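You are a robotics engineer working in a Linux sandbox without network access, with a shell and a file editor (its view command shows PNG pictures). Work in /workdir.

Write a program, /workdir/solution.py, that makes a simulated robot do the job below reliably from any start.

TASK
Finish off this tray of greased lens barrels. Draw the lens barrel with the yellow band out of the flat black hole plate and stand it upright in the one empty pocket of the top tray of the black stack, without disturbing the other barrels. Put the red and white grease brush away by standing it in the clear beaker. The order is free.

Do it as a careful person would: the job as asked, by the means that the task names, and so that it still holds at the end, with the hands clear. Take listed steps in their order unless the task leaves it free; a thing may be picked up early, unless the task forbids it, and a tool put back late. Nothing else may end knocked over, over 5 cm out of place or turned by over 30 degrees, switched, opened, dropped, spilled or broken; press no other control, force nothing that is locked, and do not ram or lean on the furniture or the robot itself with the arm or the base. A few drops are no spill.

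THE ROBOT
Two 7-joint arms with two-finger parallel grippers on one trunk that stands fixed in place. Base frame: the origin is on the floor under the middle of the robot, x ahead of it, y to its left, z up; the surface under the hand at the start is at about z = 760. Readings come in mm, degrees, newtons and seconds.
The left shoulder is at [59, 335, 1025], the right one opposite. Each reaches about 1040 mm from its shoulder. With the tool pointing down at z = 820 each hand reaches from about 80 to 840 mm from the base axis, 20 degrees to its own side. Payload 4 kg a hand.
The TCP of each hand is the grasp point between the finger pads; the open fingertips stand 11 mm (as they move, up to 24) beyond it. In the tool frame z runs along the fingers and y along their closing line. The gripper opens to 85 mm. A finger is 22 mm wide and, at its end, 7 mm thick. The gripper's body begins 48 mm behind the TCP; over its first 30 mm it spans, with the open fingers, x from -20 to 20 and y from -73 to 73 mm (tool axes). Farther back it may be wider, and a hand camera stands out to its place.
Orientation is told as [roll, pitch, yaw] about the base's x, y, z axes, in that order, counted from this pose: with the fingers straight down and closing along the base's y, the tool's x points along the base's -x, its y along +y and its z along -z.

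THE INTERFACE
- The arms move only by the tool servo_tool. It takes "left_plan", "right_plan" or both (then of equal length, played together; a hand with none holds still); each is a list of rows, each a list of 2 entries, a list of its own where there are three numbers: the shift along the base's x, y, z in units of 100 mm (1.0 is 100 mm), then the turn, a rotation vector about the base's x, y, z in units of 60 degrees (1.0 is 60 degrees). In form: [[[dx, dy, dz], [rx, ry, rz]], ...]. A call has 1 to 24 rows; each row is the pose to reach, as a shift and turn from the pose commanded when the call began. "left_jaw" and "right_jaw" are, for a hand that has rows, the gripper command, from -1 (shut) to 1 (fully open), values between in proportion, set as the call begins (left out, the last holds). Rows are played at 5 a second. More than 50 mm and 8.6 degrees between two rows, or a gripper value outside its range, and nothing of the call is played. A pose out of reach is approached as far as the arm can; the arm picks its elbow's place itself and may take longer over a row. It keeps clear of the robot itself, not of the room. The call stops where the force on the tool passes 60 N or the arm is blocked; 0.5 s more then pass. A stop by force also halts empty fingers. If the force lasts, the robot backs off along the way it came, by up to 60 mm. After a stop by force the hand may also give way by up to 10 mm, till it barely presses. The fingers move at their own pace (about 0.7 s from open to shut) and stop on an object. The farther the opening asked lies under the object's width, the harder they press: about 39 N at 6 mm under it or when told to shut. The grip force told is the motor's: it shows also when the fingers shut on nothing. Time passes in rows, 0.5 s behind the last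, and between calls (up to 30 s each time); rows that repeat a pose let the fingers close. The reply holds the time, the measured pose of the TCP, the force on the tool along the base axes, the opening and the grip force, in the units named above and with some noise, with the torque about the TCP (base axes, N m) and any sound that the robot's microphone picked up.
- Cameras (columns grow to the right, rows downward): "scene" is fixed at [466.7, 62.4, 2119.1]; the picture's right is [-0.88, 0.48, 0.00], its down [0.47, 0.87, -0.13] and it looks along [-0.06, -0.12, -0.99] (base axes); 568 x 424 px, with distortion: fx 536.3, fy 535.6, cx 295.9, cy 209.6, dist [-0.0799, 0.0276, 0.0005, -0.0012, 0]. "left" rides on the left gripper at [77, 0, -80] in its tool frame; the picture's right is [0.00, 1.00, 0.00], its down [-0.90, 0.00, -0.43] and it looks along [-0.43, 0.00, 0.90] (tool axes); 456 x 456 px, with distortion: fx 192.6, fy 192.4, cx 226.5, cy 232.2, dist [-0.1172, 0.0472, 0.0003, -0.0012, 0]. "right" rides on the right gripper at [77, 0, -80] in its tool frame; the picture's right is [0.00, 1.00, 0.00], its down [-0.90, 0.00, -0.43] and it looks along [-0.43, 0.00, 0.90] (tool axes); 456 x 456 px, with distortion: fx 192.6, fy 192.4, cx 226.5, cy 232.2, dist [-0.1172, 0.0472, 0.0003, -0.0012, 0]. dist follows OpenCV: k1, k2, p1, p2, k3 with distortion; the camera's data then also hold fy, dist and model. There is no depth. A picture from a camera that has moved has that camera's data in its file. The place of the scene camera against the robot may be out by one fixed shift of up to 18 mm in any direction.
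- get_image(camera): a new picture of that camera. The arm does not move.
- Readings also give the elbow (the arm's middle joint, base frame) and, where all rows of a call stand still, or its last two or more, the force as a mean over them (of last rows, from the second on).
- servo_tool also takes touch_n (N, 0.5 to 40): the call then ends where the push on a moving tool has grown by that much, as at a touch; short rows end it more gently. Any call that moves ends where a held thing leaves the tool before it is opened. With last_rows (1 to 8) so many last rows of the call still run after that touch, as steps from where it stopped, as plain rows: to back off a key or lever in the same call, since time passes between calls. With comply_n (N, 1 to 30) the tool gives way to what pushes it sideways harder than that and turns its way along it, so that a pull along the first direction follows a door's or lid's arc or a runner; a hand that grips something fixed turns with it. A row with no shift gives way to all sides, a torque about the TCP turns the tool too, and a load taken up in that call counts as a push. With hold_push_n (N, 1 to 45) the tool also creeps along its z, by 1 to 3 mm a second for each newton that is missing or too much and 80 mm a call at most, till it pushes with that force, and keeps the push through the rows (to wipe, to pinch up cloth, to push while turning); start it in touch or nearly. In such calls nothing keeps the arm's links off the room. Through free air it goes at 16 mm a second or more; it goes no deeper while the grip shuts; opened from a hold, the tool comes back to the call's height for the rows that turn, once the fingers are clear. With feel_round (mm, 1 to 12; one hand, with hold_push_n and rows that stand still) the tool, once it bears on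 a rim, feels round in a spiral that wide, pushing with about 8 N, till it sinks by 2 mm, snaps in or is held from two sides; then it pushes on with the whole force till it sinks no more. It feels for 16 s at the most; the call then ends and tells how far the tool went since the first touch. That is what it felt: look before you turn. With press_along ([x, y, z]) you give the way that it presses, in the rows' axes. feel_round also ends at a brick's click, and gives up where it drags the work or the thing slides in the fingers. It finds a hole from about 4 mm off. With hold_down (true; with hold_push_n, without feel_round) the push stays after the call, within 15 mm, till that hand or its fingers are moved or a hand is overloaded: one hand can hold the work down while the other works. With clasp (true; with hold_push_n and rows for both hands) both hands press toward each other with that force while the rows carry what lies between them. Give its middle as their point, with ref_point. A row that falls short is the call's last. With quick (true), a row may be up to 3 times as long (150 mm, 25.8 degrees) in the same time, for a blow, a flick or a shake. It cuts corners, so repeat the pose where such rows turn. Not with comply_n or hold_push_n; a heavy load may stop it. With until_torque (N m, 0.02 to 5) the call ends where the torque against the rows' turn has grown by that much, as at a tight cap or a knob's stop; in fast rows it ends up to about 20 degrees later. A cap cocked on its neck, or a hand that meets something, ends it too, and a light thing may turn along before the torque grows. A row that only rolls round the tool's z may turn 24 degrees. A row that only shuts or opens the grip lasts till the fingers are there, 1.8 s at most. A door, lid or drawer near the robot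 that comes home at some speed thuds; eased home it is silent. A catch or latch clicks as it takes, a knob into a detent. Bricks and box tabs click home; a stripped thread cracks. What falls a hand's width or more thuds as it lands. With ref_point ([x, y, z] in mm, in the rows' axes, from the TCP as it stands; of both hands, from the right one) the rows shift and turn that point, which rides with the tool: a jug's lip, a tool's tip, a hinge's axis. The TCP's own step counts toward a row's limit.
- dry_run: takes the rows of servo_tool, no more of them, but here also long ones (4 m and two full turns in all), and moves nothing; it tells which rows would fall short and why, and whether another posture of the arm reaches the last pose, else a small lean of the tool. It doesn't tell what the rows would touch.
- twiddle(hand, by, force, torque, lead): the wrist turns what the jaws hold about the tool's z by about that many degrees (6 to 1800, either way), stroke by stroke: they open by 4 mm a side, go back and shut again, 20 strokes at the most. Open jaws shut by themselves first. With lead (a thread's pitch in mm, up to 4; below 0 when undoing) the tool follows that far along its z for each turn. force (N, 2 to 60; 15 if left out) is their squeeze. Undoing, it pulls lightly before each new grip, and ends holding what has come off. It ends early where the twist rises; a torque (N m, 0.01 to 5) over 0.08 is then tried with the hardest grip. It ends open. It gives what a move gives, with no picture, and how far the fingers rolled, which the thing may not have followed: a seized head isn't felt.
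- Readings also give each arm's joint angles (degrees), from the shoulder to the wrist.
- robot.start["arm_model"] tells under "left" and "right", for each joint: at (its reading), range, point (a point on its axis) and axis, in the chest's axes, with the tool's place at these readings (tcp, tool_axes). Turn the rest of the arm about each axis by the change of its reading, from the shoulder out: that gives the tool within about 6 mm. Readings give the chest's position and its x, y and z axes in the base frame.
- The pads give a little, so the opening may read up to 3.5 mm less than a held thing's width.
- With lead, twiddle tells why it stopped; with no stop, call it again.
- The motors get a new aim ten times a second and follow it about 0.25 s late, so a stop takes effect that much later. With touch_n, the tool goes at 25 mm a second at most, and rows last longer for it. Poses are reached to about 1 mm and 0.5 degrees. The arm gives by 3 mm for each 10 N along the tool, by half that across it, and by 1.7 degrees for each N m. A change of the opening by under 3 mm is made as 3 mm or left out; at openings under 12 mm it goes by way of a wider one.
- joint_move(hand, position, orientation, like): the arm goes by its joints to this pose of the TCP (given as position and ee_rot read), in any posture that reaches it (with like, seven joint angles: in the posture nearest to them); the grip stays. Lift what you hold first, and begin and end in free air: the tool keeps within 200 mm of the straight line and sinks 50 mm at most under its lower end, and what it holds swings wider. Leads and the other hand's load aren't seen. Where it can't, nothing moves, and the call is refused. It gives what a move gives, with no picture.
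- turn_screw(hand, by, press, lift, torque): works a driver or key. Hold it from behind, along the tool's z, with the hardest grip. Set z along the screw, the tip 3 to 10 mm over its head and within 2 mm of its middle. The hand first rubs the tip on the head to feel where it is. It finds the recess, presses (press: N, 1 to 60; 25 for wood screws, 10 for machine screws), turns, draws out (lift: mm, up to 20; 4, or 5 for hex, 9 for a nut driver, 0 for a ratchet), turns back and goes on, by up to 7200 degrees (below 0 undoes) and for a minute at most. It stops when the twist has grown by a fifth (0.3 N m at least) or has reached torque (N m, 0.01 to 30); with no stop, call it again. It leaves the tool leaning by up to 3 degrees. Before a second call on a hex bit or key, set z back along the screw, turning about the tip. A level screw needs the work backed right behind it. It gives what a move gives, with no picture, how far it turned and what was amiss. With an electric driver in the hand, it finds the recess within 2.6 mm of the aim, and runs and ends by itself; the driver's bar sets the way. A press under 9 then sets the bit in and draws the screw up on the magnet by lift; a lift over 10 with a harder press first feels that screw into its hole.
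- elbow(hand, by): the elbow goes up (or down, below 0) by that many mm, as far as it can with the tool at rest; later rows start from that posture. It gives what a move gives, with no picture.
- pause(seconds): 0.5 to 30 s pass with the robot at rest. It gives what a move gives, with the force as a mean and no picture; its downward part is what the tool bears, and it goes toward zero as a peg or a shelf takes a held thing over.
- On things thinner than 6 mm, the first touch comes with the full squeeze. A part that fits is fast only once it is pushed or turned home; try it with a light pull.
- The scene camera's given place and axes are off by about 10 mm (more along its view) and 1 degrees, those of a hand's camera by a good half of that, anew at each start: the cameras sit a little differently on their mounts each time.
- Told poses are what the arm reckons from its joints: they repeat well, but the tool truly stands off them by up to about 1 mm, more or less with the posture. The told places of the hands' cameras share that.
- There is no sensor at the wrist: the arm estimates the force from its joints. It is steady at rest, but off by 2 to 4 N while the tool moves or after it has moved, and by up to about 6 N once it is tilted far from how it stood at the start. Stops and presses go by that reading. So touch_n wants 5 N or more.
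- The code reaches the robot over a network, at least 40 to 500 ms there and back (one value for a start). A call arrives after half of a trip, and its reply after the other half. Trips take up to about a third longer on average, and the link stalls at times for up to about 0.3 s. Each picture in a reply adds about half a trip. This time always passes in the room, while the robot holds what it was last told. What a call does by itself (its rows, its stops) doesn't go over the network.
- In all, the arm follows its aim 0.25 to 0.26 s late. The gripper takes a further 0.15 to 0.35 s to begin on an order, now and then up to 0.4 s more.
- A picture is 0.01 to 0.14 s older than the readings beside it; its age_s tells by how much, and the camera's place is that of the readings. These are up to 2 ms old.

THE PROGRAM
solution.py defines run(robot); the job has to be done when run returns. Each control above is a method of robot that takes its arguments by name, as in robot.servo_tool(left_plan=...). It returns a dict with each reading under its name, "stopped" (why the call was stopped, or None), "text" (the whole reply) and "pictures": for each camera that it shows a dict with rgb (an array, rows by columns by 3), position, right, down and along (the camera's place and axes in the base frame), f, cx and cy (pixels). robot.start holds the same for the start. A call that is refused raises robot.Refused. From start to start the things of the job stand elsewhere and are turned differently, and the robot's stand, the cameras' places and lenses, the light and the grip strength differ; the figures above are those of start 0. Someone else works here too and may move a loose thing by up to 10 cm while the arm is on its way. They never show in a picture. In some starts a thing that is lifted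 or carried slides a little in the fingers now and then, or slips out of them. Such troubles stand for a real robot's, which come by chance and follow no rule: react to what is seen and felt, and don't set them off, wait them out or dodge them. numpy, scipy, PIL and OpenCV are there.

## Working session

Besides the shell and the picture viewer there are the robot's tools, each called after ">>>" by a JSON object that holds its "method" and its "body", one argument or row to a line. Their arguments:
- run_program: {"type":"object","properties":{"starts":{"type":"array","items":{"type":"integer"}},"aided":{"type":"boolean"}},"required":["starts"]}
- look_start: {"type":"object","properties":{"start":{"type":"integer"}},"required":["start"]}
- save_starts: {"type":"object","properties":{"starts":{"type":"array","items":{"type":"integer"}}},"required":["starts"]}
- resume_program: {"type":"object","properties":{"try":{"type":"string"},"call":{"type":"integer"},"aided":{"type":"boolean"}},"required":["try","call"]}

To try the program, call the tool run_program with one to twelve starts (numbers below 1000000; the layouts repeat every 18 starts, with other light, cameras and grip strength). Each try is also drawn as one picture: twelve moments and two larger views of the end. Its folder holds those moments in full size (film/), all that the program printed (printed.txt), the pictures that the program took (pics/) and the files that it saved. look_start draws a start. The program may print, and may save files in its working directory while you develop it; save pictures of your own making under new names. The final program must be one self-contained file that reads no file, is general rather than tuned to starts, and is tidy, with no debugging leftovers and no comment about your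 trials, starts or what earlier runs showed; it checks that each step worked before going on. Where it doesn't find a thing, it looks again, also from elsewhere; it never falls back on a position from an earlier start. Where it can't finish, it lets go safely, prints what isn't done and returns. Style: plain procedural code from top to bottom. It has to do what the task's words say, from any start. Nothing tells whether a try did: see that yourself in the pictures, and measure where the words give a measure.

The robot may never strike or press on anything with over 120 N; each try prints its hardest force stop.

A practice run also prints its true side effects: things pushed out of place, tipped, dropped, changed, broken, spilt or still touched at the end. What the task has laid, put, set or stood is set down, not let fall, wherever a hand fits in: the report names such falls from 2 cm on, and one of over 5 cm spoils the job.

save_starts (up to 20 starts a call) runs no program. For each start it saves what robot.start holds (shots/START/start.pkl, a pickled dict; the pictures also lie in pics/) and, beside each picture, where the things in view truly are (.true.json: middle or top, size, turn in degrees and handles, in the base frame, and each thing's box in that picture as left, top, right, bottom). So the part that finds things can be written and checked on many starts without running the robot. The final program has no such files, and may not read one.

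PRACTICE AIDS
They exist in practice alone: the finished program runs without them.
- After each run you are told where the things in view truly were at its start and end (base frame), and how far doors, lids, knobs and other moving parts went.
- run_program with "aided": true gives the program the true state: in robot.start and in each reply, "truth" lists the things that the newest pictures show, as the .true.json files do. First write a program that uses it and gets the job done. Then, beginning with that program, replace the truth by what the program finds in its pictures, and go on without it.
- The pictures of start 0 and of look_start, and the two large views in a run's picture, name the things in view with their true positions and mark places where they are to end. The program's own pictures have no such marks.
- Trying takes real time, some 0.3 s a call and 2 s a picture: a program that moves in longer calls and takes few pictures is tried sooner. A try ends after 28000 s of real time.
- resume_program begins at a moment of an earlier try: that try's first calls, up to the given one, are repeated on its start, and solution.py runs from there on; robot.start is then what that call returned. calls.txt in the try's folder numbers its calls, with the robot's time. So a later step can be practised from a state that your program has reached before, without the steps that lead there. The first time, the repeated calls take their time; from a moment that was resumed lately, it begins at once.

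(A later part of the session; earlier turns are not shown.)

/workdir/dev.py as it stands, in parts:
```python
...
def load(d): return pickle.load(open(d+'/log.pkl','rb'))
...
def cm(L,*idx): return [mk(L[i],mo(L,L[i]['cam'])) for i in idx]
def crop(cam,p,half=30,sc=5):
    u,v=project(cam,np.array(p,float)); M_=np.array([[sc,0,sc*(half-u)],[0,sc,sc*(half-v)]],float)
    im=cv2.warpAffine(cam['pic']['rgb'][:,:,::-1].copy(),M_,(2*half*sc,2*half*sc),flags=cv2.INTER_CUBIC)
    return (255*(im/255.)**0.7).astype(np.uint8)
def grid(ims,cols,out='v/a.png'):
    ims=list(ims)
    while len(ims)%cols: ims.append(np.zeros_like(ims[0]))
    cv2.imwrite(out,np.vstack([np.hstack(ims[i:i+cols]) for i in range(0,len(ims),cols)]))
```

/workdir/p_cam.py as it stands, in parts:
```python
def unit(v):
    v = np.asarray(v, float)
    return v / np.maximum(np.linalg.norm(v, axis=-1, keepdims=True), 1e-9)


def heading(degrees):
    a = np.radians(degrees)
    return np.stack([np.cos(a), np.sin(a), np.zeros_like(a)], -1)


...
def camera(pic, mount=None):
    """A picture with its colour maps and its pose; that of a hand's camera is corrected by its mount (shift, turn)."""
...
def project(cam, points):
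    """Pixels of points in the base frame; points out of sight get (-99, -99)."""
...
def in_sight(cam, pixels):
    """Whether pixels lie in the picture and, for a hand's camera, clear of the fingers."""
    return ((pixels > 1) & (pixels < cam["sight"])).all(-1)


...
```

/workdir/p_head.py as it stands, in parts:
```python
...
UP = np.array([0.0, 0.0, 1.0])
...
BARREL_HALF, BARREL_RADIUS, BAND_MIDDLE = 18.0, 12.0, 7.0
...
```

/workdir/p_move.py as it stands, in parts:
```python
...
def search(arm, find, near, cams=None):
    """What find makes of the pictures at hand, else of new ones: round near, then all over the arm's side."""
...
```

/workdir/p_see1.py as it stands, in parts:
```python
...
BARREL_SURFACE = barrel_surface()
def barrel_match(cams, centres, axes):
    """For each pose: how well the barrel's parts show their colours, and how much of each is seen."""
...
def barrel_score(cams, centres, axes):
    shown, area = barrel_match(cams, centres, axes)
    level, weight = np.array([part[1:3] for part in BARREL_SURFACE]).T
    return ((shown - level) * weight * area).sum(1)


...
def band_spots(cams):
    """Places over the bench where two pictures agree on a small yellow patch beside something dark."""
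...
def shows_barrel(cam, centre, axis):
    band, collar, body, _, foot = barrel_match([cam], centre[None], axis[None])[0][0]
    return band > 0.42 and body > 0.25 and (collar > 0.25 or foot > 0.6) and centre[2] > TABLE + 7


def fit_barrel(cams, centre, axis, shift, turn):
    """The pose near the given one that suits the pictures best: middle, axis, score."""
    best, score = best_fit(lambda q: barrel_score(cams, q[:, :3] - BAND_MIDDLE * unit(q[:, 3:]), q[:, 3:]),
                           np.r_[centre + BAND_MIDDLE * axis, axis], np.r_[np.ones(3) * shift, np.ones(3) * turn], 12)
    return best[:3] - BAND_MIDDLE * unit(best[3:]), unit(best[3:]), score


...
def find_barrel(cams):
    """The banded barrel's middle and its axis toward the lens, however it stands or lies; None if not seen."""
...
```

View /workdir/v/a.png

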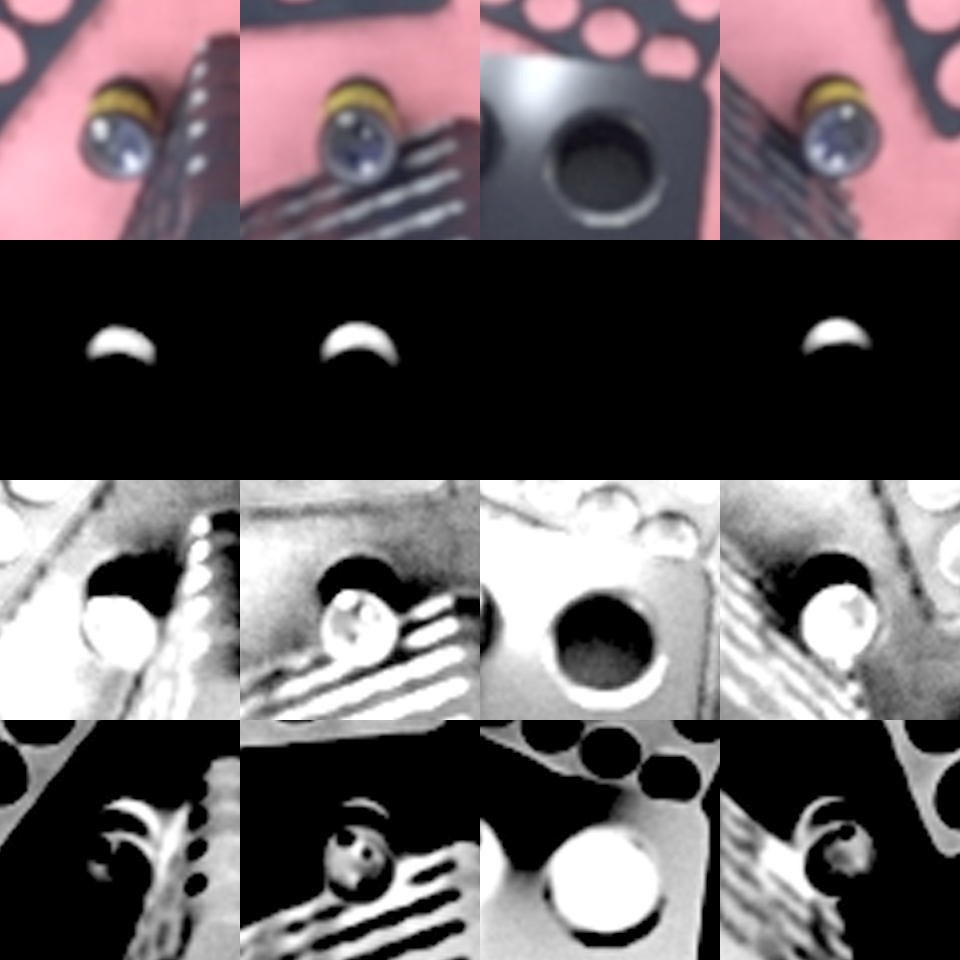

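```bash
cd /workdir; cat > t_sets.py <<'E'
# collect the picture sets used for find_barrel / find_brush from all logged runs
import glob,pickle,re,os,numpy as np
out=[]
for d in sorted(glob.glob('runs/0*')):
    if not os.path.exists(d+'/log.txt') or not os.path.exists(d+'/log.pkl'): continue
    L=pickle.load(open(d+'/log.pkl','rb')); cur=[]; true={}
    for l in open(d+'/log.txt'):
        m=re.search(r' T (sample lens barrel|grease brush) \[(.*)\] (\S+) (\S+)',l)
        if m: true[m[1]]=(np.array(eval(m[2])),m[3],m[4])
        m=re.search(r'pic (\d+) (\w+) (\w*)',l)
        if m and m[2]!='scene' and m[3] in('calibrate','seat_barrel','stand_brush'): cur.append(int(m[1]))
        elif m: cur=[]
        m=re.search(r'= (find_\w+)',l)
        if m and m[1]!='find_rings':
            if cur and m[1] in('find_barrel','find_brush'):
                h='left' if m[1]=='find_barrel' else 'right'
                cur=[i for i in cur if L[i]['cam']==h]
                mo=[e['state']['mount_'+h] for e in L if 'mount_'+h in e['state']]
                n='sample lens barrel' if h=='left' else 'grease brush'
                if mo and n in true: out.append(dict(kind=m[1],run=d,idx=cur,mount=mo[0],true=true[n]))
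            cur=[]
pickle.dump(out,open('sets.pkl','wb')); print(len(out),sum(o['kind']=='find_barrel' for o in out))
E
python3 t_sets.py
cat > t_fb.py <<'E'
from dev import *
np.set_printoptions(precision=2)
if len(sys.argv)>1: exec(open(sys.argv[1]).read())
S=[s for s in pickle.load(open('sets.pkl','rb')) if s['kind']=='find_barrel']
last=None; errs=[]
for s in S:
    if s['run']!=last: L=load(s['run']); last=s['run']
    cams=[camera(L[i]['pic'],s['mount']) for i in s['idx']]
    p,yaw,tilt=s['true']; tilt=float(tilt) if tilt!='None' else 0
    vis=sum(bool(in_sight(c,project(c,p))) for c in cams)
    f=find_barrel(cams)
    if f is None:
        if vis>=2: print(s['run'][5:],s['idx'],'NONE',p,tilt,'vis',vis,'dist %.0f'%np.linalg.norm(cams[0]['place']-p))
        continue
    e=f[0]-p; t=np.degrees(np.arccos(np.clip(f[1][2],-1,1))); errs.append(np.r_[e,t-tilt])
    if np.linalg.norm(e)>4 or abs(t-tilt)>15: print(s['run'][5:],s['idx'],p,tilt,'err',e.round(),'tilt %.0f'%t,'vis',vis)
print(len(errs),np.median(np.abs(errs),0))
E
time python3 t_fb.py
```

```text
143 116
011_start12 [16, 17, 18] NONE [573. 125. 790.] 0.0 vis 3 dist 347
011_start12 [25, 26, 27] NONE [573. 125. 790.] 0.0 vis 3 dist 312
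013_start6 [0, 1, 2, 3, 4, 5, 6, 7] [484.  44. 790.] 0.0 err [-0.  0. -1.] tilt 16 vis 8
013_start9 [24, 25, 26, 27] NONE [284. -67.  12.] 90.0 vis 4 dist 1058
013_start9 [28, 29, 30, 31] NONE [284. -67.  12.] 90.0 vis 4 dist 1028
013_start9 [32, 33, 34, 35] NONE [284. -67.  12.] 90.0 vis 4 dist 1064
013_start9 [42, 43, 44, 45] NONE [284. -67.  12.] 90.0 vis 2 dist 1064
014_start10 [14, 15, 16, 17] [486. 122. 790.] 0.0 err [-1.  2.  8.] tilt 174 vis 4
014_start15 [21, 22, 23, 24] [488. 166. 872.] 0.0 err [-1.  3. -4.] tilt 12 vis 4
014_start16 [18, 19, 20, 21] [496.  40. 794.] 180.0 err [ 2. -0. -4.] tilt 177 vis 4
015_start1 [14, 15, 16, 17] NONE [476. 118. 790.] 0.0 vis 4 dist 256
015_start10 [23, 24, 25] [749. 119. 784.] 90.0 err [  3.   3. -10.] tilt 90 vis 3
015_start10 [31, 32, 33] NONE [749. 119. 784.] 90.0 vis 3 dist 336
015_start10 [34, 35, 36] NONE [749. 119. 784.] 90.0 vis 3 dist 343
015_start10 [37, 38, 39] NONE [749. 119. 784.] 90.0 vis 2 dist 442
015_start10 [43, 44, 45, 46] NONE [749. 119. 784.] 90.0 vis 2 dist 365
015_start12 [14, 15, 16, 17] [502.  42. 792.] 12.0 err [-5.  2. -1.] tilt 19 vis 4
015_start12 [23, 24, 25, 26] [502.  42. 792.] 12.0 err [-4.  3. -4.] tilt 20 vis 4
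015_start12 [32, 33, 34, 35] [502.  42. 792.] 12.0 err [-4.  3. -3.] tilt 21 vis 4
015_start12 [41, 42, 43, 44] [502.  42. 792.] 12.0 err [-4.  3. -2.] tilt 21 vis 4
015_start12 [50, 51, 52, 53] [502.  42. 792.] 12.0 err [-3.  3. -3.] tilt 21 vis 4
015_start12 [59, 60, 61, 62] [502.  42. 792.] 12.0 err [-4.  3. -3.] tilt 20 vis 4
015_start2 [0, 1, 2, 3, 4, 5, 6, 7] NONE [484. -56. 790.] 0.0 vis 8 dist 350
015_start2 [18, 19, 20, 21] [477.   8. 786.] 98.0 err [ 1.  3. -1.] tilt 78 vis 4
015_start4 [14, 15, 16, 17] [553. 121. 790.] 0.0 err [2. 3. 7.] tilt 178 vis 4
015_start4 [23, 24, 25, 26] [553. 121. 790.] 0.0 err [1. 3. 9.] tilt 176 vis 4
015_start4 [32, 33, 34] [791. 121. 790.] 0.0 err [-11.  -6. -13.] tilt 116 vis 3
015_start4 [47, 48, 49] NONE [791. 121. 790.] 0.0 vis 3 dist 324
015_start4 [50, 51, 52] NONE [791. 121. 790.] 0.0 vis 3 dist 311
015_start4 [53, 54, 55] NONE [791. 121. 790.] 0.0 vis 2 dist 340
82 [0.43 0.62 1.03 9.43]
real	0m49.569s
user	0m49.479s
sys	0m0.331s
```

```bash
cd /workdir; cat > t_x.py <<'E'
from dev import *
np.set_printoptions(precision=2)
ims=[]
for run,idx,p,a in [('015_start1',[14,15,16,17],[476,118,790],UP),('015_start2',[0,2,5,7],[484,-56,790],UP),('015_start10',[23,24,25,31],[749,119,784],None),('015_start4',[32,33,34,47],[791,121,790],UP),('011_start12',[16,17,18,25],[573,125,790],UP)]:
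    L=load('runs/'+run); p=np.array(p,float); cams=cm(L,*idx)
    print(run,[s.round() for s in band_spots(cams)])
    for cam in cams:
        ims.append(crop(cam,p,25,4))
        if a is not None: print('  ',barrel_match([cam],p[None],a[None])[0][0],shows_barrel(cam,p,a))
    for cam in cams:
        c=dict(cam,pic={'rgb':(np.dstack([cam['yellow'],cam['dark'],cam['glass']*0])*255).astype(np.uint8)}); ims.append(crop(c,p,25,4))
grid(ims,8)
E
python3 t_x.py
```

```text
015_start1 [array([474., 116., 772.])]
   [0.63 0.16 0.29 0.94 0.  ] False
   [0.74 0.03 0.04 0.91 0.  ] False
   [0.   0.69 0.72 0.83 0.  ] False
   [0.74 0.49 0.4  0.84 0.  ] True
015_start2 [array([486., -57., 778.])]
   [0.   0.07 0.74 1.   0.  ] False
   [0.52 0.28 0.92 1.   0.  ] True
   [0.24 0.23 0.89 1.   0.  ] False
   [0.87 0.54 0.76 0.83 0.  ] True
015_start10 [array([760., 122., 770.]), array([753., 112., 792.]), array([747., 105., 811.])]
015_start4 [array([785., 113., 798.])]
   [0.84 0.26 0.49 1.   0.  ] True
   [0.83 0.26 0.49 1.   0.  ] True
   [0.79 0.12 0.31 1.   0.  ] False
   [0.43 0.05 0.04 1.   0.  ] False
011_start12 [array([573., 124., 767.])]
   [0.41 0.3  0.27 0.95 0.  ] False
   [0.   0.77 0.82 0.8  0.  ] False
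   [0.43 0.22 0.11 0.86 0.  ] False
   [0.   0.71 0.91 0.29 0.  ] False
```

View /workdir/v/a.png

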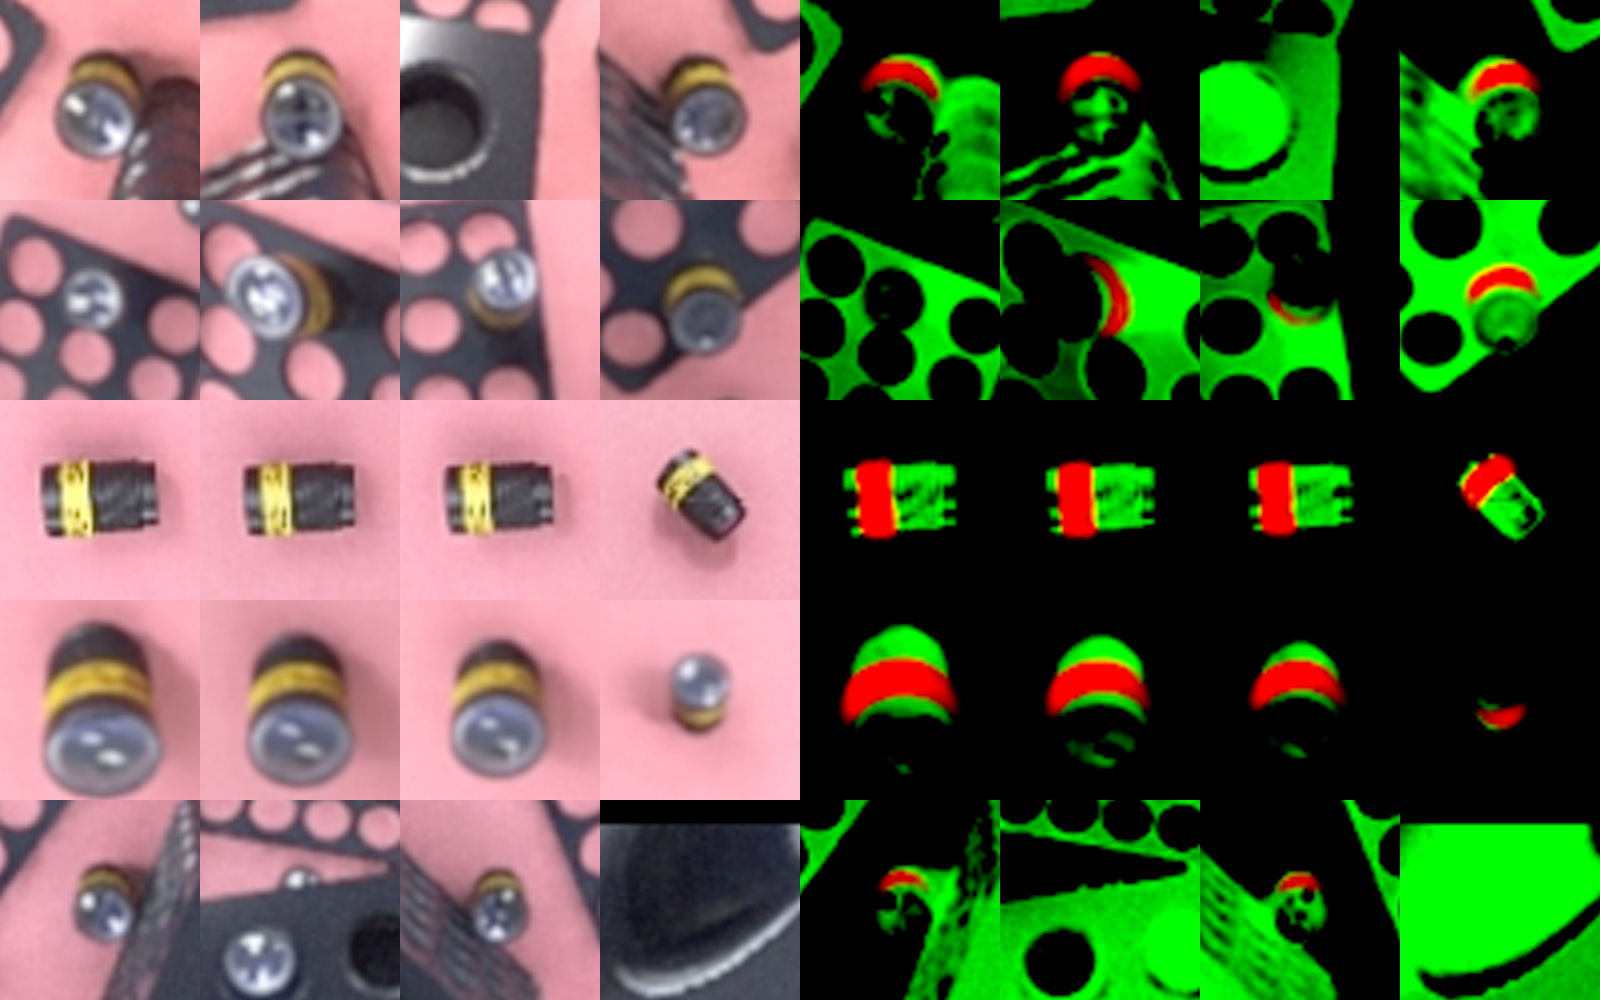

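```bash
cd /workdir; grep -n -B8 -A1 'pic 25 ' runs/015_start10/log.txt | cut -c1-330
cat > t_cand.py <<'E'
from dev import *
np.set_printoptions(precision=2)
if len(sys.argv)>1: exec(open(sys.argv[1]).read())
S=[s for s in pickle.load(open('sets.pkl','rb')) if s['kind']=='find_barrel']
last=None; R=[]
for s in S:
    if s['run']!=last: L=load(s['run']); last=s['run']
    cams=[camera(L[i]['pic'],s['mount']) for i in s['idx']]
    p,yaw,tilt=s['true']; tilt=float(tilt) if tilt!='None' else 0
    axes = np.repeat(np.vstack([UP, -UP, heading(np.arange(0, 360, 30))]), 30, axis=0)
    jitter = np.random.default_rng(0).normal(size=axes.shape) * 4
    for spot in band_spots(cams):
        seeing = [cam for cam in cams if in_sight(cam, project(cam, spot))] or cams
        centres = spot - 8 * np.mean([unit(cam["place"] - spot) for cam in seeing], 0) + jitter - BAND_MIDDLE * axes
        scores = barrel_score(seeing, centres, axes).reshape(-1, 30)
        fs=[]
        for k in np.argsort(-scores.max(1))[:3]:
            start = 30 * k + scores[k].argmax()
            fs.append(fit_barrel(seeing, centres[start], axes[start], 3, 0.2))
        c,a,sc=max(fs,key=lambda f:f[2])
        clear=[cam for cam in seeing if barrel_match([cam],c[None],a[None])[0][0,0]>0.4]
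        if len(clear)<2: continue
        sh,ar=barrel_match(clear,c[None],a[None])
        R.append((np.linalg.norm(c-p)<15,s['run'][5:],c.round(),round(np.degrees(np.arccos(a[2]))),tilt,len(clear),len(seeing),barrel_score(clear,c[None],a[None])[0],sh[0],ar[0]))
pickle.dump(R,open('cand.pkl','wb'))
T=[r for r in R if r[0]];F=[r for r in R if not r[0]]
print(len(T),len(F))
for r in sorted(T,key=lambda r:r[7])[:8]: print(*r)
for r in sorted(F,key=lambda r:-r[7])[:12]: print(*r)
print('wrong tilt'); 
for r in T:
    if abs(r[3]-r[4])>25: print(*r)
E
time python3 t_cand.py
```

```text
100-  84.3  = carry_barrel  True cpu 0.01
101-  84.3 > let_go
102-  84.3  = let_go  None cpu 0.00
103-  85.9    l 15 [735.1  99.  944.9] [ -0.1 -14.7  59.7] gap 46.8 0.0 F [0.7 0.1 2.5] [ 25  72 -13   1  28 105  99]  ['left hand out of reach, approached as far as the arm can: row 4 (row 4: joint 4 at its end (1 is at the should']
104-  85.9    pic 23 left seat_barrel
105-  87.2    l 17 [734.   99.4 956.9] [ -0.7 -15.   59.9] gap 46.8 0.0 F [0.  0.4 2.4] [ 25  71 -13   2  28 104  99]  ['left hand out of reach, approached as far as the arm can: row 1 (row 1: joint 4 at its end (1 is at the should']
106-  87.2    pic 24 left seat_barrel
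107-  88.2    l 22 [732.3 100.8 966.9] [ -0.9 -15.   59.8] gap 46.8 0.0 F [-0.8  1.   1.5] [ 25  70 -12   1  28 106  99]  ['left hand out of reach, approached as far as the arm can: row 1 (row 1: joint 4 at its end (1 is at the should']
108:  88.2    pic 25 left seat_barrel
109-  88.2  = find_barrel  [[752.04, 122.28, 774.22], [0.89, -0.46, 0.0]] cpu 0.55
117 18
True 015_start1 [477. 120. 778.] 7 0.0 3 4 0.2777180680224922 [0.55 0.18 0.09 0.81 0.  ] [0.3  0.15 0.47 1.05 0.  ]
True 015_start12 [495.  43. 794.] 172 12.0 2 4 0.3246979817405835 [0.73 0.56 0.28 0.   0.84] [0.34 0.16 0.54 0.   0.56]
True 015_start4 [556. 126. 793.] 178 0.0 2 4 0.330478490303874 [0.64 0.44 0.29 0.   0.95] [0.36 0.17 0.55 0.   0.56]
True 014_start10 [485. 125. 796.] 174 0.0 2 4 0.33228322540037786 [0.63 0.55 0.5  0.   0.86] [0.35 0.17 0.55 0.   0.57]
True 013_start9 [481.  -2. 790.] 178 0.0 3 8 0.34382572951404206 [0.62 0.81 0.53 0.   0.84] [0.33 0.16 0.52 0.   0.57]
True 014_start13 [535.  -1. 789.] 175 0.0 3 8 0.34700670002926914 [0.67 0.63 0.32 0.   0.9 ] [0.32 0.15 0.5  0.   0.58]
True 013_start0 [442. 114. 782.] 3 0.0 3 4 0.3999450419801846 [0.67 0.26 0.33 0.8  0.  ] [0.3  0.15 0.47 1.05 0.  ]
True 013_start0 [439. 115. 783.] 7 0.0 3 4 0.4383643703290426 [0.77 0.42 0.35 0.75 0.  ] [0.38 0.18 0.59 0.99 0.  ]
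False 015_start10 [760. 128. 757.] 71 90.0 3 3 0.8988682550324041 [0.98 0.28 0.71 0.89 0.  ] [0.73 0.35 1.14 0.33 0.  ]
False 013_start6 [ 560. -337.  753.] 42 0.0 2 2 0.8076924242617755 [0.78 0.   0.75 1.   0.  ] [0.41 0.2  0.64 0.97 0.  ]
False 015_start10 [762. 102. 774.] 35 90.0 2 2 0.7494721015218205 [0.84 0.13 0.6  0.97 0.  ] [0.62 0.3  0.98 0.67 0.  ]
False 013_start9 [ 554. -387.  754.] 66 90.0 2 2 0.7243308679377958 [0.7  0.   0.68 1.   0.  ] [0.38 0.18 0.59 1.   0.  ]
False 011_start908 [ 563. -338.  754.] 40 0.0 2 2 0.6815461765000332 [0.67 0.   0.51 1.   0.  ] [0.27 0.13 0.42 1.07 0.  ]
False 014_start11 [ 614. -285.  760.] 39 0.0 3 4 0.673864895359362 [0.65 0.   0.52 1.   0.  ] [0.25 0.12 0.4  1.08 0.  ]
False 011_start201 [ 562. -333.  759.] 40 0.0 2 2 0.6728384788930698 [0.71 0.   0.35 1.   0.  ] [0.24 0.12 0.39 1.08 0.  ]
False 012_start8 [ 562. -336.  756.] 40 0.0 2 2 0.6595101230766492 [0.67 0.   0.39 1.   0.  ] [0.26 0.12 0.41 1.08 0.  ]
False 014_start11 [ 613. -279.  762.] 38 0.0 3 4 0.6434517480020162 [0.63 0.   0.44 0.99 0.  ] [0.24 0.12 0.38 1.09 0.  ]
False 015_start10 [761. 110. 787.] 29 90.0 2 2 0.6396269391578379 [0.77 0.05 0.54 0.98 0.  ] [0.6  0.29 0.94 0.71 0.  ]
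False 011_start12 [ 608. -333.  752.] 39 0.0 2 2 0.6328771741935674 [0.66 0.   0.35 0.99 0.  ] [0.25 0.12 0.4  1.07 0.  ]
False 015_start10 [ 555. -337.  750.] 51 90.0 2 2 0.6266626397942937 [0.63 0.   0.2  1.   0.  ] [0.19 0.09 0.3  1.11 0.  ]
wrong tilt
True 012_start5 [585.  93. 776.] 38 0.0 4 8 0.6578275180201473 [0.76 0.62 0.92 0.55 0.  ] [0.74 0.36 1.15 0.24 0.  ]
True 013_start7 [532.  95. 779.] 29 0.0 5 8 0.6505219827116895 [0.75 0.48 0.85 0.75 0.  ] [0.66 0.32 1.02 0.53 0.  ]
True 013_start9 [481.  -2. 790.] 178 0.0 3 8 0.34382572951404206 [0.62 0.81 0.53 0.   0.84] [0.33 0.16 0.52 0.   0.57]
True 014_start10 [485. 125. 796.] 174 0.0 2 4 0.33228322540037786 [0.63 0.55 0.5  0.   0.86] [0.35 0.17 0.55 0.   0.57]
True 014_start11 [535.  91. 777.] 41 0.0 5 8 0.5886726211522696 [0.69 0.66 0.97 0.58 0.  ] [0.71 0.34 1.1  0.35 0.  ]
True 014_start13 [535.  -1. 789.] 175 0.0 3 8 0.34700670002926914 [0.67 0.63 0.32 0.   0.9 ] [0.32 0.15 0.5  0.   0.58]
True 015_start10 [754. 115. 783.] 54 90.0 3 3 0.7677754238520735 [0.9  0.18 0.63 0.97 0.  ] [0.71 0.34 1.12 0.41 0.  ]
True 015_start10 [754. 115. 783.] 56 90.0 3 3 0.783154526507545 [0.91 0.15 0.59 0.97 0.  ] [0.7  0.34 1.1  0.46 0.  ]
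True 015_start12 [495.  43. 794.] 172 12.0 2 4 0.3246979817405835 [0.73 0.56 0.28 0.   0.84] [0.34 0.16 0.54 0.   0.56]
True 015_start4 [556. 126. 793.] 178 0.0 2 4 0.330478490303874 [0.64 0.44 0.29 0.   0.95] [0.36 0.17 0.55 0.   0.56]
real	0m44.335s
user	0m44.288s
sys	0m0.312s
```

```bash
cd /workdir; cat > t_prep.py <<'E'
from dev import *
S=[s for s in pickle.load(open('sets.pkl','rb')) if s['kind']=='find_barrel']
last=None; out=[]; seen={}
for s in S:
    if s['run']!=last: L=load(s['run']); last=s['run']
    cams=[camera(L[i]['pic'],s['mount']) for i in s['idx']]
    p,yaw,tilt=s['true']; tilt=float(tilt) if tilt!='None' else 0
    cams=[c for c in cams if in_sight(c,project(c,p))]
    if len(cams)<2 or p[2]<700: continue
    key=(s['run'],tuple(p)); seen[key]=seen.get(key,0)+1
    if seen[key]>2: continue
    axes=unit(np.sin(np.radians(tilt))*heading(np.arange(0,360,10.))+np.cos(np.radians(tilt))*UP)
    a=axes[barrel_score(cams,np.tile(p,(36,1)),axes).argmax()]
    vis=[c for c in cams if barrel_match([c],p[None],a[None])[0][0,0]>0.3]
    if len(vis)<2: continue
    d=unit(np.array([c['place']-p for c in vis])); base=np.degrees(np.arccos((d@d.T).min()))
    if base<8: continue
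    cs=[]
    for c in cams:
        u,v=project(c,p).astype(int); u0,v0=max(u-50,0),max(v-50,0)
        pic=dict(c['pic']); pic['rgb']=pic['rgb'][v0:v0+100,u0:u0+100].copy(); pic['cx']-=u0; pic['cy']-=v0
        cs.append((pic,any(c is x for x in vis)))
    out.append(dict(run=s['run'],idx=s['idx'],mount=s['mount'],p=p,a=a,tilt=tilt,pics=cs,base=base))
pickle.dump(out,open('crops.pkl','wb')); print(len(out)); 
import collections; print(collections.Counter((int(o['tilt']),int(o['p'][2])) for o in out))
E
python3 t_prep.py
cat > t_opt.py <<'E'
from dev import *
import multiprocessing as mp
cv2.setNumThreads(1)
C=pickle.load(open('crops.pkl','rb'))
P0=dict(g0=0.15,g1=0.1,g2=35,g3=35,d0=140,d1=80,y0=2,y1=0.35,ly=0.4,lc=0.6,lb=0.7,lg=0.5,lf=0.5,wc=0.7,wb=0.5,wg=1.2,rb=11,rc=11.5,rl=10.7,rf=8,zl=18,ry=12)
SD=dict(g0=0.04,g1=0.03,g2=10,g3=10,d0=20,d1=20,y0=2,y1=0.06,ly=0.06,lc=0.1,lb=0.1,lg=0.1,lf=0.1,wc=0.2,wb=0.15,wg=0.3,rb=0.5,rc=0.4,rl=0.4,rf=0.5,zl=0.5,ry=0.3)
def setup(P):
    global BARREL_SURFACE
    parts=[]
    for colour, level, weight, low, high, radius, count in [("yellow",P['ly'],2.0,2.0,12.0,P['ry'],170),("dark",P['lc'],P['wc'],12.5,17.5,P['rc'],60),("dark",P['lb'],P['wb'],-16.0,1.0,P['rb'],90),("glass",P['lg'],P['wg'],P['zl'],P['zl'],P['rl'],110),("glass",P['lf'],P['wg'],-18,-18,P['rf'],60)]:
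        share=(np.arange(count)+0.5)/count; out=heading(137.508*np.arange(count))
        if high>low: points,normals,area=radius*out+np.outer(low+share*(high-low),UP),out,2*radius*(high-low)
        else: points,normals,area=radius*np.sqrt(share)[:,None]*out+high*UP,np.tile(np.sign(high)*UP,(count,1)),radius**2
        parts.append((colour,level,weight,points,normals,area/count/100))
    import dev; dev.BARREL_SURFACE=parts
def cam2(pic,mount,P):
    c=camera(pic,mount)
    if P.get('old'): return c
    r,g,b=cv2.split(pic['rgb'].astype(np.float32)); top=np.maximum(np.maximum(r,g),b)
    c['yellow']=np.clip((np.minimum(r,g)-b-P['y0'])/(top+15)/P['y1'],0,1).astype(np.float32)
    c['glass']=(np.clip((P['g0']-(r-b)/(top+15))/P['g1'],0,1)*np.clip((top-P['g2'])/P['g3'],0,1)).astype(np.float32)
    c['dark']=(np.clip((P['d0']-top)/P['d1'],0,1)*(1-c['yellow'])).astype(np.float32)
    return c
def ev(P,show=False):
    setup(P); E=[]
    for o in C:
        cams=[cam2(p,o['mount'],P) for p,v in o['pics'] if v]
        c,a,s=fit_barrel(cams,o['p'],o['a'],2.5,0.15)
        s2=fit_barrel(cams,o['p']+14*o['a'],-o['a'],3,0.15)[2]
        t=np.degrees(np.arccos(np.clip(a[2],-1,1)))
        E.append([*(c-o['p']),t-o['tilt'],s-s2,s])
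        if show and (np.linalg.norm(c-o['p'])>3 or s-s2<0.15 or abs(t-o['tilt'])>12): print(o['run'][5:],o['p'],o['tilt'],np.round(E[-1][:4]),np.round(E[-1][4:],2).tolist(),len(cams),round(o['base']))
    E=np.array(E); w=np.array([1 if len(o['pics'])>4 else 2.5 for o in C]); w/=w.sum()
    if show: print('rms',np.sqrt(w@E[:,:4]**2),'min margin',E[:,4].min())
    return w@(np.linalg.norm(E[:,:3],axis=1)+0.12*abs(E[:,3])+8*np.maximum(0.35-E[:,4]/np.maximum(abs(E[:,5]),0.5),0))
if __name__=='__main__':
    t=time.time(); print('old',ev(dict(P0,old=1,lb=0.75),True),time.time()-t); print('new',ev(P0,True))
E
python3 t_opt.py
```

```text
80
Counter({(0, 790): 40, (0, 872): 19, (90, 784): 8, (0, 890): 5, (12, 792): 4, (180, 794): 2, (90, 788): 1, (98, 786): 1})
011_start12 [573. 125. 790.] 0.0 [-1.  3. -2.  3.] [0.22, 0.49] 2 37
011_start201 [484.  44. 790.] 0.0 [ 0. -3. -1. 14.] [0.51, 0.97] 5 56
011_start908 [484.  44. 790.] 0.0 [ 1. -4. -1. 15.] [0.43, 0.84] 5 57
011_start908 [482.  47. 792.] 12.0 [ 1. -4. -2. 19.] [0.33, 0.79] 2 46
011_start908 [482.  47. 792.] 12.0 [ 0. -4. -3. 17.] [0.38, 0.86] 2 45
011_start908 [487. 166. 872.] 0.0 [ 1. -3. -1.  8.] [0.45, 0.94] 2 47
012_start1 [484.  44. 790.] 0.0 [ 1. -2. -1. 12.] [0.48, 0.89] 6 56
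012_start5 [584. 216. 872.] 0.0 [ 1. -3. -1. 12.] [0.52, 1.09] 3 47
012_start8 [484.  44. 790.] 0.0 [ 1. -3. -2. 15.] [0.52, 0.98] 5 57
012_start8 [487. 168. 872.] 0.0 [ 1. -3. -1. 13.] [0.55, 1.12] 3 47
013_start0 [434.  44. 790.] 0.0 [ 2. -3. -2. 15.] [0.48, 0.9] 6 55
013_start0 [440. 167. 872.] 0.0 [ 1. -3. -1.  9.] [0.53, 1.04] 3 46
013_start3 [484.  44. 790.] 0.0 [ 1. -1. -1. 12.] [0.49, 0.95] 5 58
013_start6 [484.  44. 790.] 0.0 [ 1. -4. -2. 23.] [0.25, 0.71] 5 57
013_start6 [488. 167. 872.] 0.0 [ 1. -3. -1. 15.] [0.39, 0.84] 3 47
014_start10 [486. 122. 790.] 0.0 [-1.  1. -0.  2.] [0.08, 0.61] 3 42
014_start11 [534.  94. 790.] 0.0 [ 0. -3. -1. 13.] [0.5, 0.91] 6 52
014_start13 [539. 117. 872.] 0.0 [ 1. -3. -1. 13.] [0.51, 1.08] 3 47
014_start14 [434.  94. 790.] 0.0 [ 1. -2. -1. 14.] [0.45, 0.88] 6 44
014_start15 [484.  44. 790.] 0.0 [ 0. -1. -1. 13.] [0.48, 0.99] 5 55
014_start16 [496.  40. 794.] 180.0 [ 0. -0. -0. -1.] [0.03, 0.5] 3 48
014_start16 [496.  40. 794.] 180.0 [ 0. -0. -1. -5.] [0.06, 0.49] 4 47
015_start1 [484.  44. 790.] 0.0 [ 1. -3. -2. 12.] [0.47, 0.89] 6 56
015_start1 [488. 166. 872.] 0.0 [ 0. -3. -1. 11.] [0.51, 1.09] 3 45
015_start10 [749. 119. 784.] 90.0 [  4.  -3.   0. -30.] [0.32, 0.73] 3 34
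015_start2 [477.   8. 786.] 98.0 [  1.   3.  -1. -19.] [0.09, 0.91] 3 47
015_start4 [553. 121. 790.] 0.0 [ 1.  2. -1.  3.] [0.11, 0.53] 3 47
rms [0.9 2.  1.1 9.8] min margin 0.03170482605127112
old 3.372542807162219 12.320698738098145
010_start1 [484.  44. 790.] 0.0 [ 1. -4. -1. 18.] [0.5, 0.93] 6 56
010_start1 [487. 165. 872.] 0.0 [ 0. -3. -0. 14.] [0.43, 1.04] 2 47
011_start12 [534.  44. 790.] 0.0 [-1. -2. -1. 14.] [0.49, 0.97] 5 55
011_start12 [573. 125. 790.] 0.0 [-1.  3. -3.  1.] [0.2, 0.54] 2 37
011_start2 [488.  66. 872.] 0.0 [-1. -4. -1. 14.] [0.48, 1.06] 2 49
011_start201 [484.  44. 790.] 0.0 [ 1. -4. -1. 19.] [0.49, 0.95] 5 56
011_start201 [488. 165. 872.] 0.0 [ 0. -3. -0. 14.] [0.51, 1.03] 2 48
011_start908 [484.  44. 790.] 0.0 [ 1. -5. -1. 19.] [0.33, 0.79] 5 57
011_start908 [482.  47. 792.] 12.0 [ 1. -5. -1. 22.] [0.23, 0.73] 2 46
011_start908 [482.  47. 792.] 12.0 [ 0. -5. -2. 21.] [0.29, 0.8] 2 45
011_start908 [482.  44. 790.] 0.0 [ 1. -4. -1. 17.] [0.26, 0.66] 2 45
011_start908 [487. 166. 872.] 0.0 [ 2. -4. -1. 15.] [0.38, 0.87] 2 47
012_start1 [484.  44. 790.] 0.0 [ 2. -4. -1. 18.] [0.49, 0.92] 6 56
012_start1 [487. 165. 872.] 0.0 [ 1. -4. -1. 17.] [0.5, 1.09] 3 45
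012_start5 [584.  94. 790.] 0.0 [-2. -3. -1. 17.] [0.46, 0.87] 7 53
012_start5 [584. 216. 872.] 0.0 [ 1. -4. -1. 17.] [0.47, 1.07] 3 47
012_start8 [484.  44. 790.] 0.0 [ 1. -4. -2. 21.] [0.49, 0.96] 5 57
012_start8 [487. 168. 872.] 0.0 [ 0. -5. -1. 19.] [0.54, 1.08] 3 47
013_start0 [434.  44. 790.] 0.0 [ 3. -4. -2. 21.] [0.43, 0.88] 6 55
013_start0 [438. 114. 790.] 0.0 [ 0. -0. -3.  5.] [0.13, 0.52] 3 46
013_start0 [440. 167. 872.] 0.0 [ 1. -4. -1. 15.] [0.52, 1.02] 3 46
013_start3 [484.  44. 790.] 0.0 [ 1. -2. -1. 17.] [0.49, 0.94] 5 58
013_start3 [487. 165. 872.] 0.0 [ 2. -2. -0. 14.] [0.55, 1.06] 3 49
013_start4 [534.  44. 790.] 0.0 [ 0. -2. -1. 16.] [0.53, 1.03] 5 59
013_start4 [539. 165. 872.] 0.0 [ 1. -2. -1. 15.] [0.49, 1.08] 3 48
013_start6 [484.  44. 790.] 0.0 [ 1. -5. -3. 29.] [0.12, 0.63] 5 57
013_start6 [488. 167. 872.] 0.0 [ 1. -4. -1. 22.] [0.27, 0.75] 3 47
013_start7 [534.  94. 790.] 0.0 [-1. -2. -1. 16.] [0.54, 0.98] 6 52
013_start9 [484.  -6. 790.] 0.0 [ 1. -3.  0. 13.] [0.4, 0.81] 6 58
013_start9 [480. -20. 788.] 90.0 [ 1. -2.  1. -3.] [0.14, 0.96] 4 48
014_start10 [484.  44. 790.] 0.0 [ 1. -2.  0. 13.] [0.54, 0.99] 5 56
014_start10 [486. 122. 790.] 0.0 [-1.  1. -0.  7.] [0.0, 0.58] 3 42
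014_start11 [534.  94. 790.] 0.0 [-0. -4. -1. 18.] [0.41, 0.88] 6 52
014_start11 [539. 216. 872.] 0.0 [ 1. -4. -1. 18.] [0.51, 0.99] 3 45
014_start13 [534.  -6. 790.] 0.0 [ 0. -4.  0. 15.] [0.44, 0.82] 5 57
014_start13 [539. 117. 872.] 0.0 [ 0. -5. -1. 18.] [0.51, 1.09] 3 47
014_start14 [434.  94. 790.] 0.0 [ 1. -3. -1. 20.] [0.42, 0.89] 6 44
014_start15 [484.  44. 790.] 0.0 [ 1. -2. -0. 17.] [0.5, 0.97] 5 55
014_start15 [488. 166. 872.] 0.0 [ 1. -2. -0. 14.] [0.44, 0.94] 3 46
014_start16 [484.  44. 790.] 0.0 [ 1. -3. -1. 15.] [0.58, 1.05] 5 58
014_start16 [496.  40. 794.] 180.0 [ 0. -0. -0. -2.] [0.08, 0.57] 3 48
014_start16 [496.  40. 794.] 180.0 [-0. -1. -1. -5.] [0.06, 0.54] 4 47
015_start1 [484.  44. 790.] 0.0 [ 2. -4. -1. 18.] [0.49, 0.92] 6 56
015_start1 [476. 118. 790.] 0.0 [-0. -0. -3. 10.] [0.1, 0.58] 3 41
015_start1 [488. 166. 872.] 0.0 [ 0. -5. -1. 18.] [0.52, 1.09] 3 45
015_start10 [484.  44. 790.] 0.0 [ 1. -2.  0. 15.] [0.54, 0.99] 5 56
015_start12 [534.  44. 790.] 0.0 [-0. -2. -0. 13.] [0.49, 0.95] 5 55
015_start12 [502.  42. 792.] 12.0 [ 2.  1. -1. 14.] [0.55, 0.84] 3 40
015_start12 [502.  42. 792.] 12.0 [ 2. -1. -2. 17.] [0.51, 0.93] 2 29
015_start12 [544. 170. 872.] 0.0 [ 1. -3.  0. 15.] [0.53, 1.08] 3 45
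015_start12 [544. 170. 872.] 0.0 [ 1. -3. -0. 16.] [0.53, 1.08] 3 46
015_start12 [543. 168. 872.] 0.0 [ 0. -4. -0. 16.] [0.51, 1.09] 3 46
015_start17 [484.  94. 790.] 0.0 [ 1. -3. -1. 16.] [0.4, 0.82] 7 56
015_start2 [477.   8. 786.] 98.0 [  1.   4.  -1. -20.] [0.06, 0.94] 3 47
015_start2 [488.  65. 872.] 0.0 [-0. -4. -0. 16.] [0.52, 1.08] 3 48
015_start4 [534.  44. 790.] 0.0 [ 1. -2. -1. 15.] [0.51, 1.0] 5 59
015_start4 [553. 121. 790.] 0.0 [ 1.  2. -1.  4.] [0.07, 0.55] 3 47
rms [ 0.9  2.8  1.2 13.1] min margin 0.0013070107486623517
new 4.4596238541760576
```

```bash
cd /workdir; cat > t_opt2.py <<'E'
import t_opt
from t_opt import *
keep=[]; n={}
for o in C:
    k=(o['tilt'],o['p'][2],len(o['pics'])>4, o['tilt']==0 and o['p'][2]==790 and len(o['pics'])<=4); n[k]=n.get(k,0)+1
    if k[3] or o['tilt']>0 or o['p'][2]==890 and n[k]%2 or n[k]%4==1: keep.append(o)
t_opt.C=keep; print(len(keep))
K=list(P0); m=np.array([P0[k] for k in K],float); sd=np.array([SD[k] for k in K])
m[K.index('lb')]=0.55; m[K.index('lc')]=0.5; m[K.index('ly')]=0.5
def f(x): return ev(dict(zip(K,map(float,x))))
rng=np.random.default_rng(0)
with mp.Pool(2) as pool:
  for it in range(14):
    z=rng.normal(size=(12,len(K))); X=m+np.vstack([z,-z])*sd
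    X[:,[1,3,5,7]]=np.maximum(X[:,[1,3,5,7]],[0.03,10,20,0.1]); X[:,13:16]=np.maximum(X[:,13:16],0.05)
    y=np.array(pool.map(f,X)); o=np.argsort(y)[:6]; w=np.log(6.5)-np.log(np.arange(1,7)); w/=w.sum()
    m=w@X[o]; sd*=0.93
    print(it,y.min().round(3),np.median(y).round(3),{k:round(float(v),2) for k,v in zip(K,m)} if it%4==1 else '',flush=True)
    pickle.dump(dict(zip(K,map(float,m))),open('P.pkl','wb'))
E
OMP_NUM_THREADS=1 OPENBLAS_NUM_THREADS=1 nohup python3 t_opt2.py > opt.log 2>&1 &
sleep 570; cat opt.log
```

```text
45
0 3.556 4.247 
1 2.797 3.717 {'g0': 0.17, 'g1': 0.11, 'g2': 33.5, 'g3': 27.62, 'd0': 108.83, 'd1': 94.66, 'y0': 4.4, 'y1': 0.36, 'ly': 0.54, 'lc': 0.43, 'lb': 0.53, 'lg': 0.53, 'lf': 0.47, 'wc': 0.96, 'wb': 0.53, 'wg': 1.29, 'rb': 10.81, 'rc': 11.23, 'rl': 10.54, 'rf': 7.8, 'zl': 17.45, 'ry': 12.58}
2 2.628 3.177 
3 2.408 2.887 
4 2.287 2.667 
5 2.34 2.591 {'g0': 0.27, 'g1': 0.1, 'g2': 40.32, 'g3': 17.04, 'd0': 92.19, 'd1': 97.52, 'y0': 4.82, 'y1': 0.35, 'ly': 0.58, 'lc': 0.49, 'lb': 0.54, 'lg': 0.49, 'lf': 0.45, 'wc': 1.02, 'wb': 0.79, 'wg': 1.07, 'rb': 10.04, 'rc': 11.0, 'rl': 10.22, 'rf': 7.93, 'zl': 16.79, 'ry': 12.82}
6 2.371 2.627 
```

```bash
cd /workdir; awk '$1>131 && $1<150' runs/015_start2/log.txt | grep -v dry | cut -c1-260; awk '$1>131 && $1<150' runs/015_start2/log.txt | grep -c dry
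```

```text
 132.4    l 9 [ 587.9  143.  1073. ] [ -0.6 -12.8 145.9] gap 49.9 0.0 F [-1.4  0.5  0.8] [ 26  50  23  26 -13 117  20]  
 132.4    pic 34 left seat_barrel
 132.4  = find_rings (889.0, 'light') array(19, 3) cpu 0.24
 132.4  = find_rings (872.0, 'light') [[487.12, 66.03, 872.0]] cpu 0.23
 132.4  = measure_ring (872.0, 'light') [[487.59, 66.09, 872.0], 0.91] cpu 0.02
 132.4  = find_tray  {'pocket': [487.59, 66.09, 872.0], 'tops': 'array(19, 3)'} cpu 0.49
 132.4  = find_rings (807.0, 'glass') array(10, 3) cpu 0.23
 132.4  = plan_barrel  {'cost': 1961.12, 'take': [404.79, -88.74, 798.24, 273.67, 5.0, 0.0], 'axis': [-0.06, 1.0, 0.0], 'held': [13.74, 0.0, 15.62], 'opening': 40.0, 'upright': 95.0, 'lean': 90, 'pitch': 5.0, 'place': [387.83, 22.28, 784.0], 'yaw': 105, 'heigh
 132.4 > take_barrel
 139.7    l 22 [406.3 -93.9 838.8] [  0.5   2.5 -86.4] gap 40.0 0.0 F [0.7 0.  0.5] [  63   46   20   80  -14   59 -134]  
 139.7       T sample lens barrel [389.0, -47.0, 784.0] 10.0 90
 139.7    pic 35 left take_barrel
 139.7  = fit_barrel [[394.88, -73.59, 783.88], [-0.06, 1.0, 0.0], -1.11]
 139.7  = shows_barrel False
 139.7  = take_barrel  False cpu 0.03
 139.7 > let_go
 139.7  = let_go  None cpu 0.00
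 145.1    l 22 [414.2 -99.  980.1] [  0.2 -11.4 145.1] gap 40.0 0.1 F [0.2 0.5 1.3] [ 45  46  -9  50   3  95 -17]  
 146.9    l 5 [ 417.1 -100.5  980.3] [  0.  -15.3 115.4] gap 40.0 0.1 F [0.7 0.  0.9] [ 48  51 -12  42  12 103   9]  
 146.9    pic 36 left seat_barrel
 149.7    l 9 [422.6  36.3 979.4] [-0.3 30.2 79.9] gap 40.0 0.0 F [ 0.  -1.2  1.3] [-15  30 -50 101  -8  48  75]  
 149.7    pic 37 left seat_barrel
2
```

```bash
cd /workdir; sleep 500; cat opt.log | tail -7
```

```text
7 2.173 2.498 
8 2.251 2.463 
9 2.196 2.331 {'g0': 0.3, 'g1': 0.12, 'g2': 41.37, 'g3': 18.88, 'd0': 82.17, 'd1': 100.99, 'y0': 4.51, 'y1': 0.33, 'ly': 0.56, 'lc': 0.61, 'lb': 0.68, 'lg': 0.45, 'lf': 0.42, 'wc': 0.85, 'wb': 0.83, 'wg': 1.18, 'rb': 10.08, 'rc': 10.69, 'rl': 10.14, 'rf': 8.1, 'zl': 16.63, 'ry': 12.53}
10 2.166 2.267 
11 2.119 2.299 
12 2.078 2.27 
13 2.116 2.17 {'g0': 0.3, 'g1': 0.11, 'g2': 37.3, 'g3': 23.34, 'd0': 84.56, 'd1': 89.73, 'y0': 6.56, 'y1': 0.29, 'ly': 0.56, 'lc': 0.6, 'lb': 0.69, 'lg': 0.47, 'lf': 0.42, 'wc': 0.89, 'wb': 0.82, 'wg': 1.27, 'rb': 9.88, 'rc': 10.95, 'rl': 10.22, 'rf': 8.19, 'zl': 16.17, 'ry': 12.5}
```

```bash
cd /workdir; cat > t_x.py <<'E'
from t_opt import *
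P=pickle.load(open('P.pkl','rb'))
print('opt',ev(P,True))
Q=dict(P,old=1,ly=0.6,lc=0.6,lb=0.7,lg=0.5,lf=0.42,wc=0.9,wb=0.8,wg=1.25,rb=10,rc=11,rl=10.2,rf=8.2,zl=16.5,ry=12.5)
print('old maps',ev(Q,True))
E
python3 t_x.py
```

```text
011_start12 [573. 125. 790.] 0.0 [-1.  3. -1.  6.] [0.21, 0.36] 2 37
014_start16 [496.  40. 794.] 180.0 [ 0. -0. -0. -3.] [0.09, 0.3] 4 47
015_start10 [749. 119. 784.] 90.0 [ 1. -2. -1. -4.] [0.05, 0.06] 3 34
015_start4 [553. 121. 790.] 0.0 [0. 2. 0. 2.] [0.11, 0.29] 3 47
rms [0.7 1.2 0.7 4.3] min margin 0.04621565163050146
opt 1.9891322055776333
011_start12 [573. 125. 790.] 0.0 [-3.  6. -0. 11.] [0.14, 0.35] 2 37
011_start908 [484.  44. 790.] 0.0 [ 1. -3. -1. 13.] [0.38, 0.65] 5 57
011_start908 [482.  47. 792.] 12.0 [ 1. -4. -1. 18.] [0.26, 0.59] 2 46
011_start908 [482.  47. 792.] 12.0 [ 0. -4. -2. 16.] [0.31, 0.65] 2 45
011_start908 [487. 166. 872.] 0.0 [ 1. -3. -1.  7.] [0.39, 0.77] 2 47
012_start8 [484.  44. 790.] 0.0 [ 0. -3. -2. 13.] [0.44, 0.78] 5 57
012_start8 [487. 168. 872.] 0.0 [ 1. -3. -1. 12.] [0.48, 0.95] 3 47
013_start0 [434.  44. 790.] 0.0 [ 2. -3. -1. 12.] [0.43, 0.71] 6 55
013_start0 [440. 167. 872.] 0.0 [ 1. -3. -1.  8.] [0.45, 0.85] 3 46
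013_start6 [484.  44. 790.] 0.0 [ 1. -4. -1. 22.] [0.24, 0.54] 5 57
013_start6 [488. 167. 872.] 0.0 [ 1. -2. -0. 13.] [0.3, 0.67] 3 47
014_start10 [486. 122. 790.] 0.0 [-1.  1.  0.  1.] [0.08, 0.45] 3 42
014_start13 [539. 117. 872.] 0.0 [ 0. -3. -1. 11.] [0.44, 0.89] 3 47
015_start1 [488. 166. 872.] 0.0 [ 0. -3. -2.  9.] [0.43, 0.89] 3 45
015_start10 [749. 119. 784.] 90.0 [  2.  -2.  -1. -13.] [0.31, 0.31] 3 34
015_start2 [477.   8. 786.] 98.0 [  0.   3.  -1. -16.] [0.14, 0.71] 3 47
015_start4 [553. 121. 790.] 0.0 [ 1.  3. -0.  1.] [0.05, 0.35] 3 47
rms [0.8 1.9 1.  7.9] min margin 0.05135759691937386
old maps 2.9335970099396107
```

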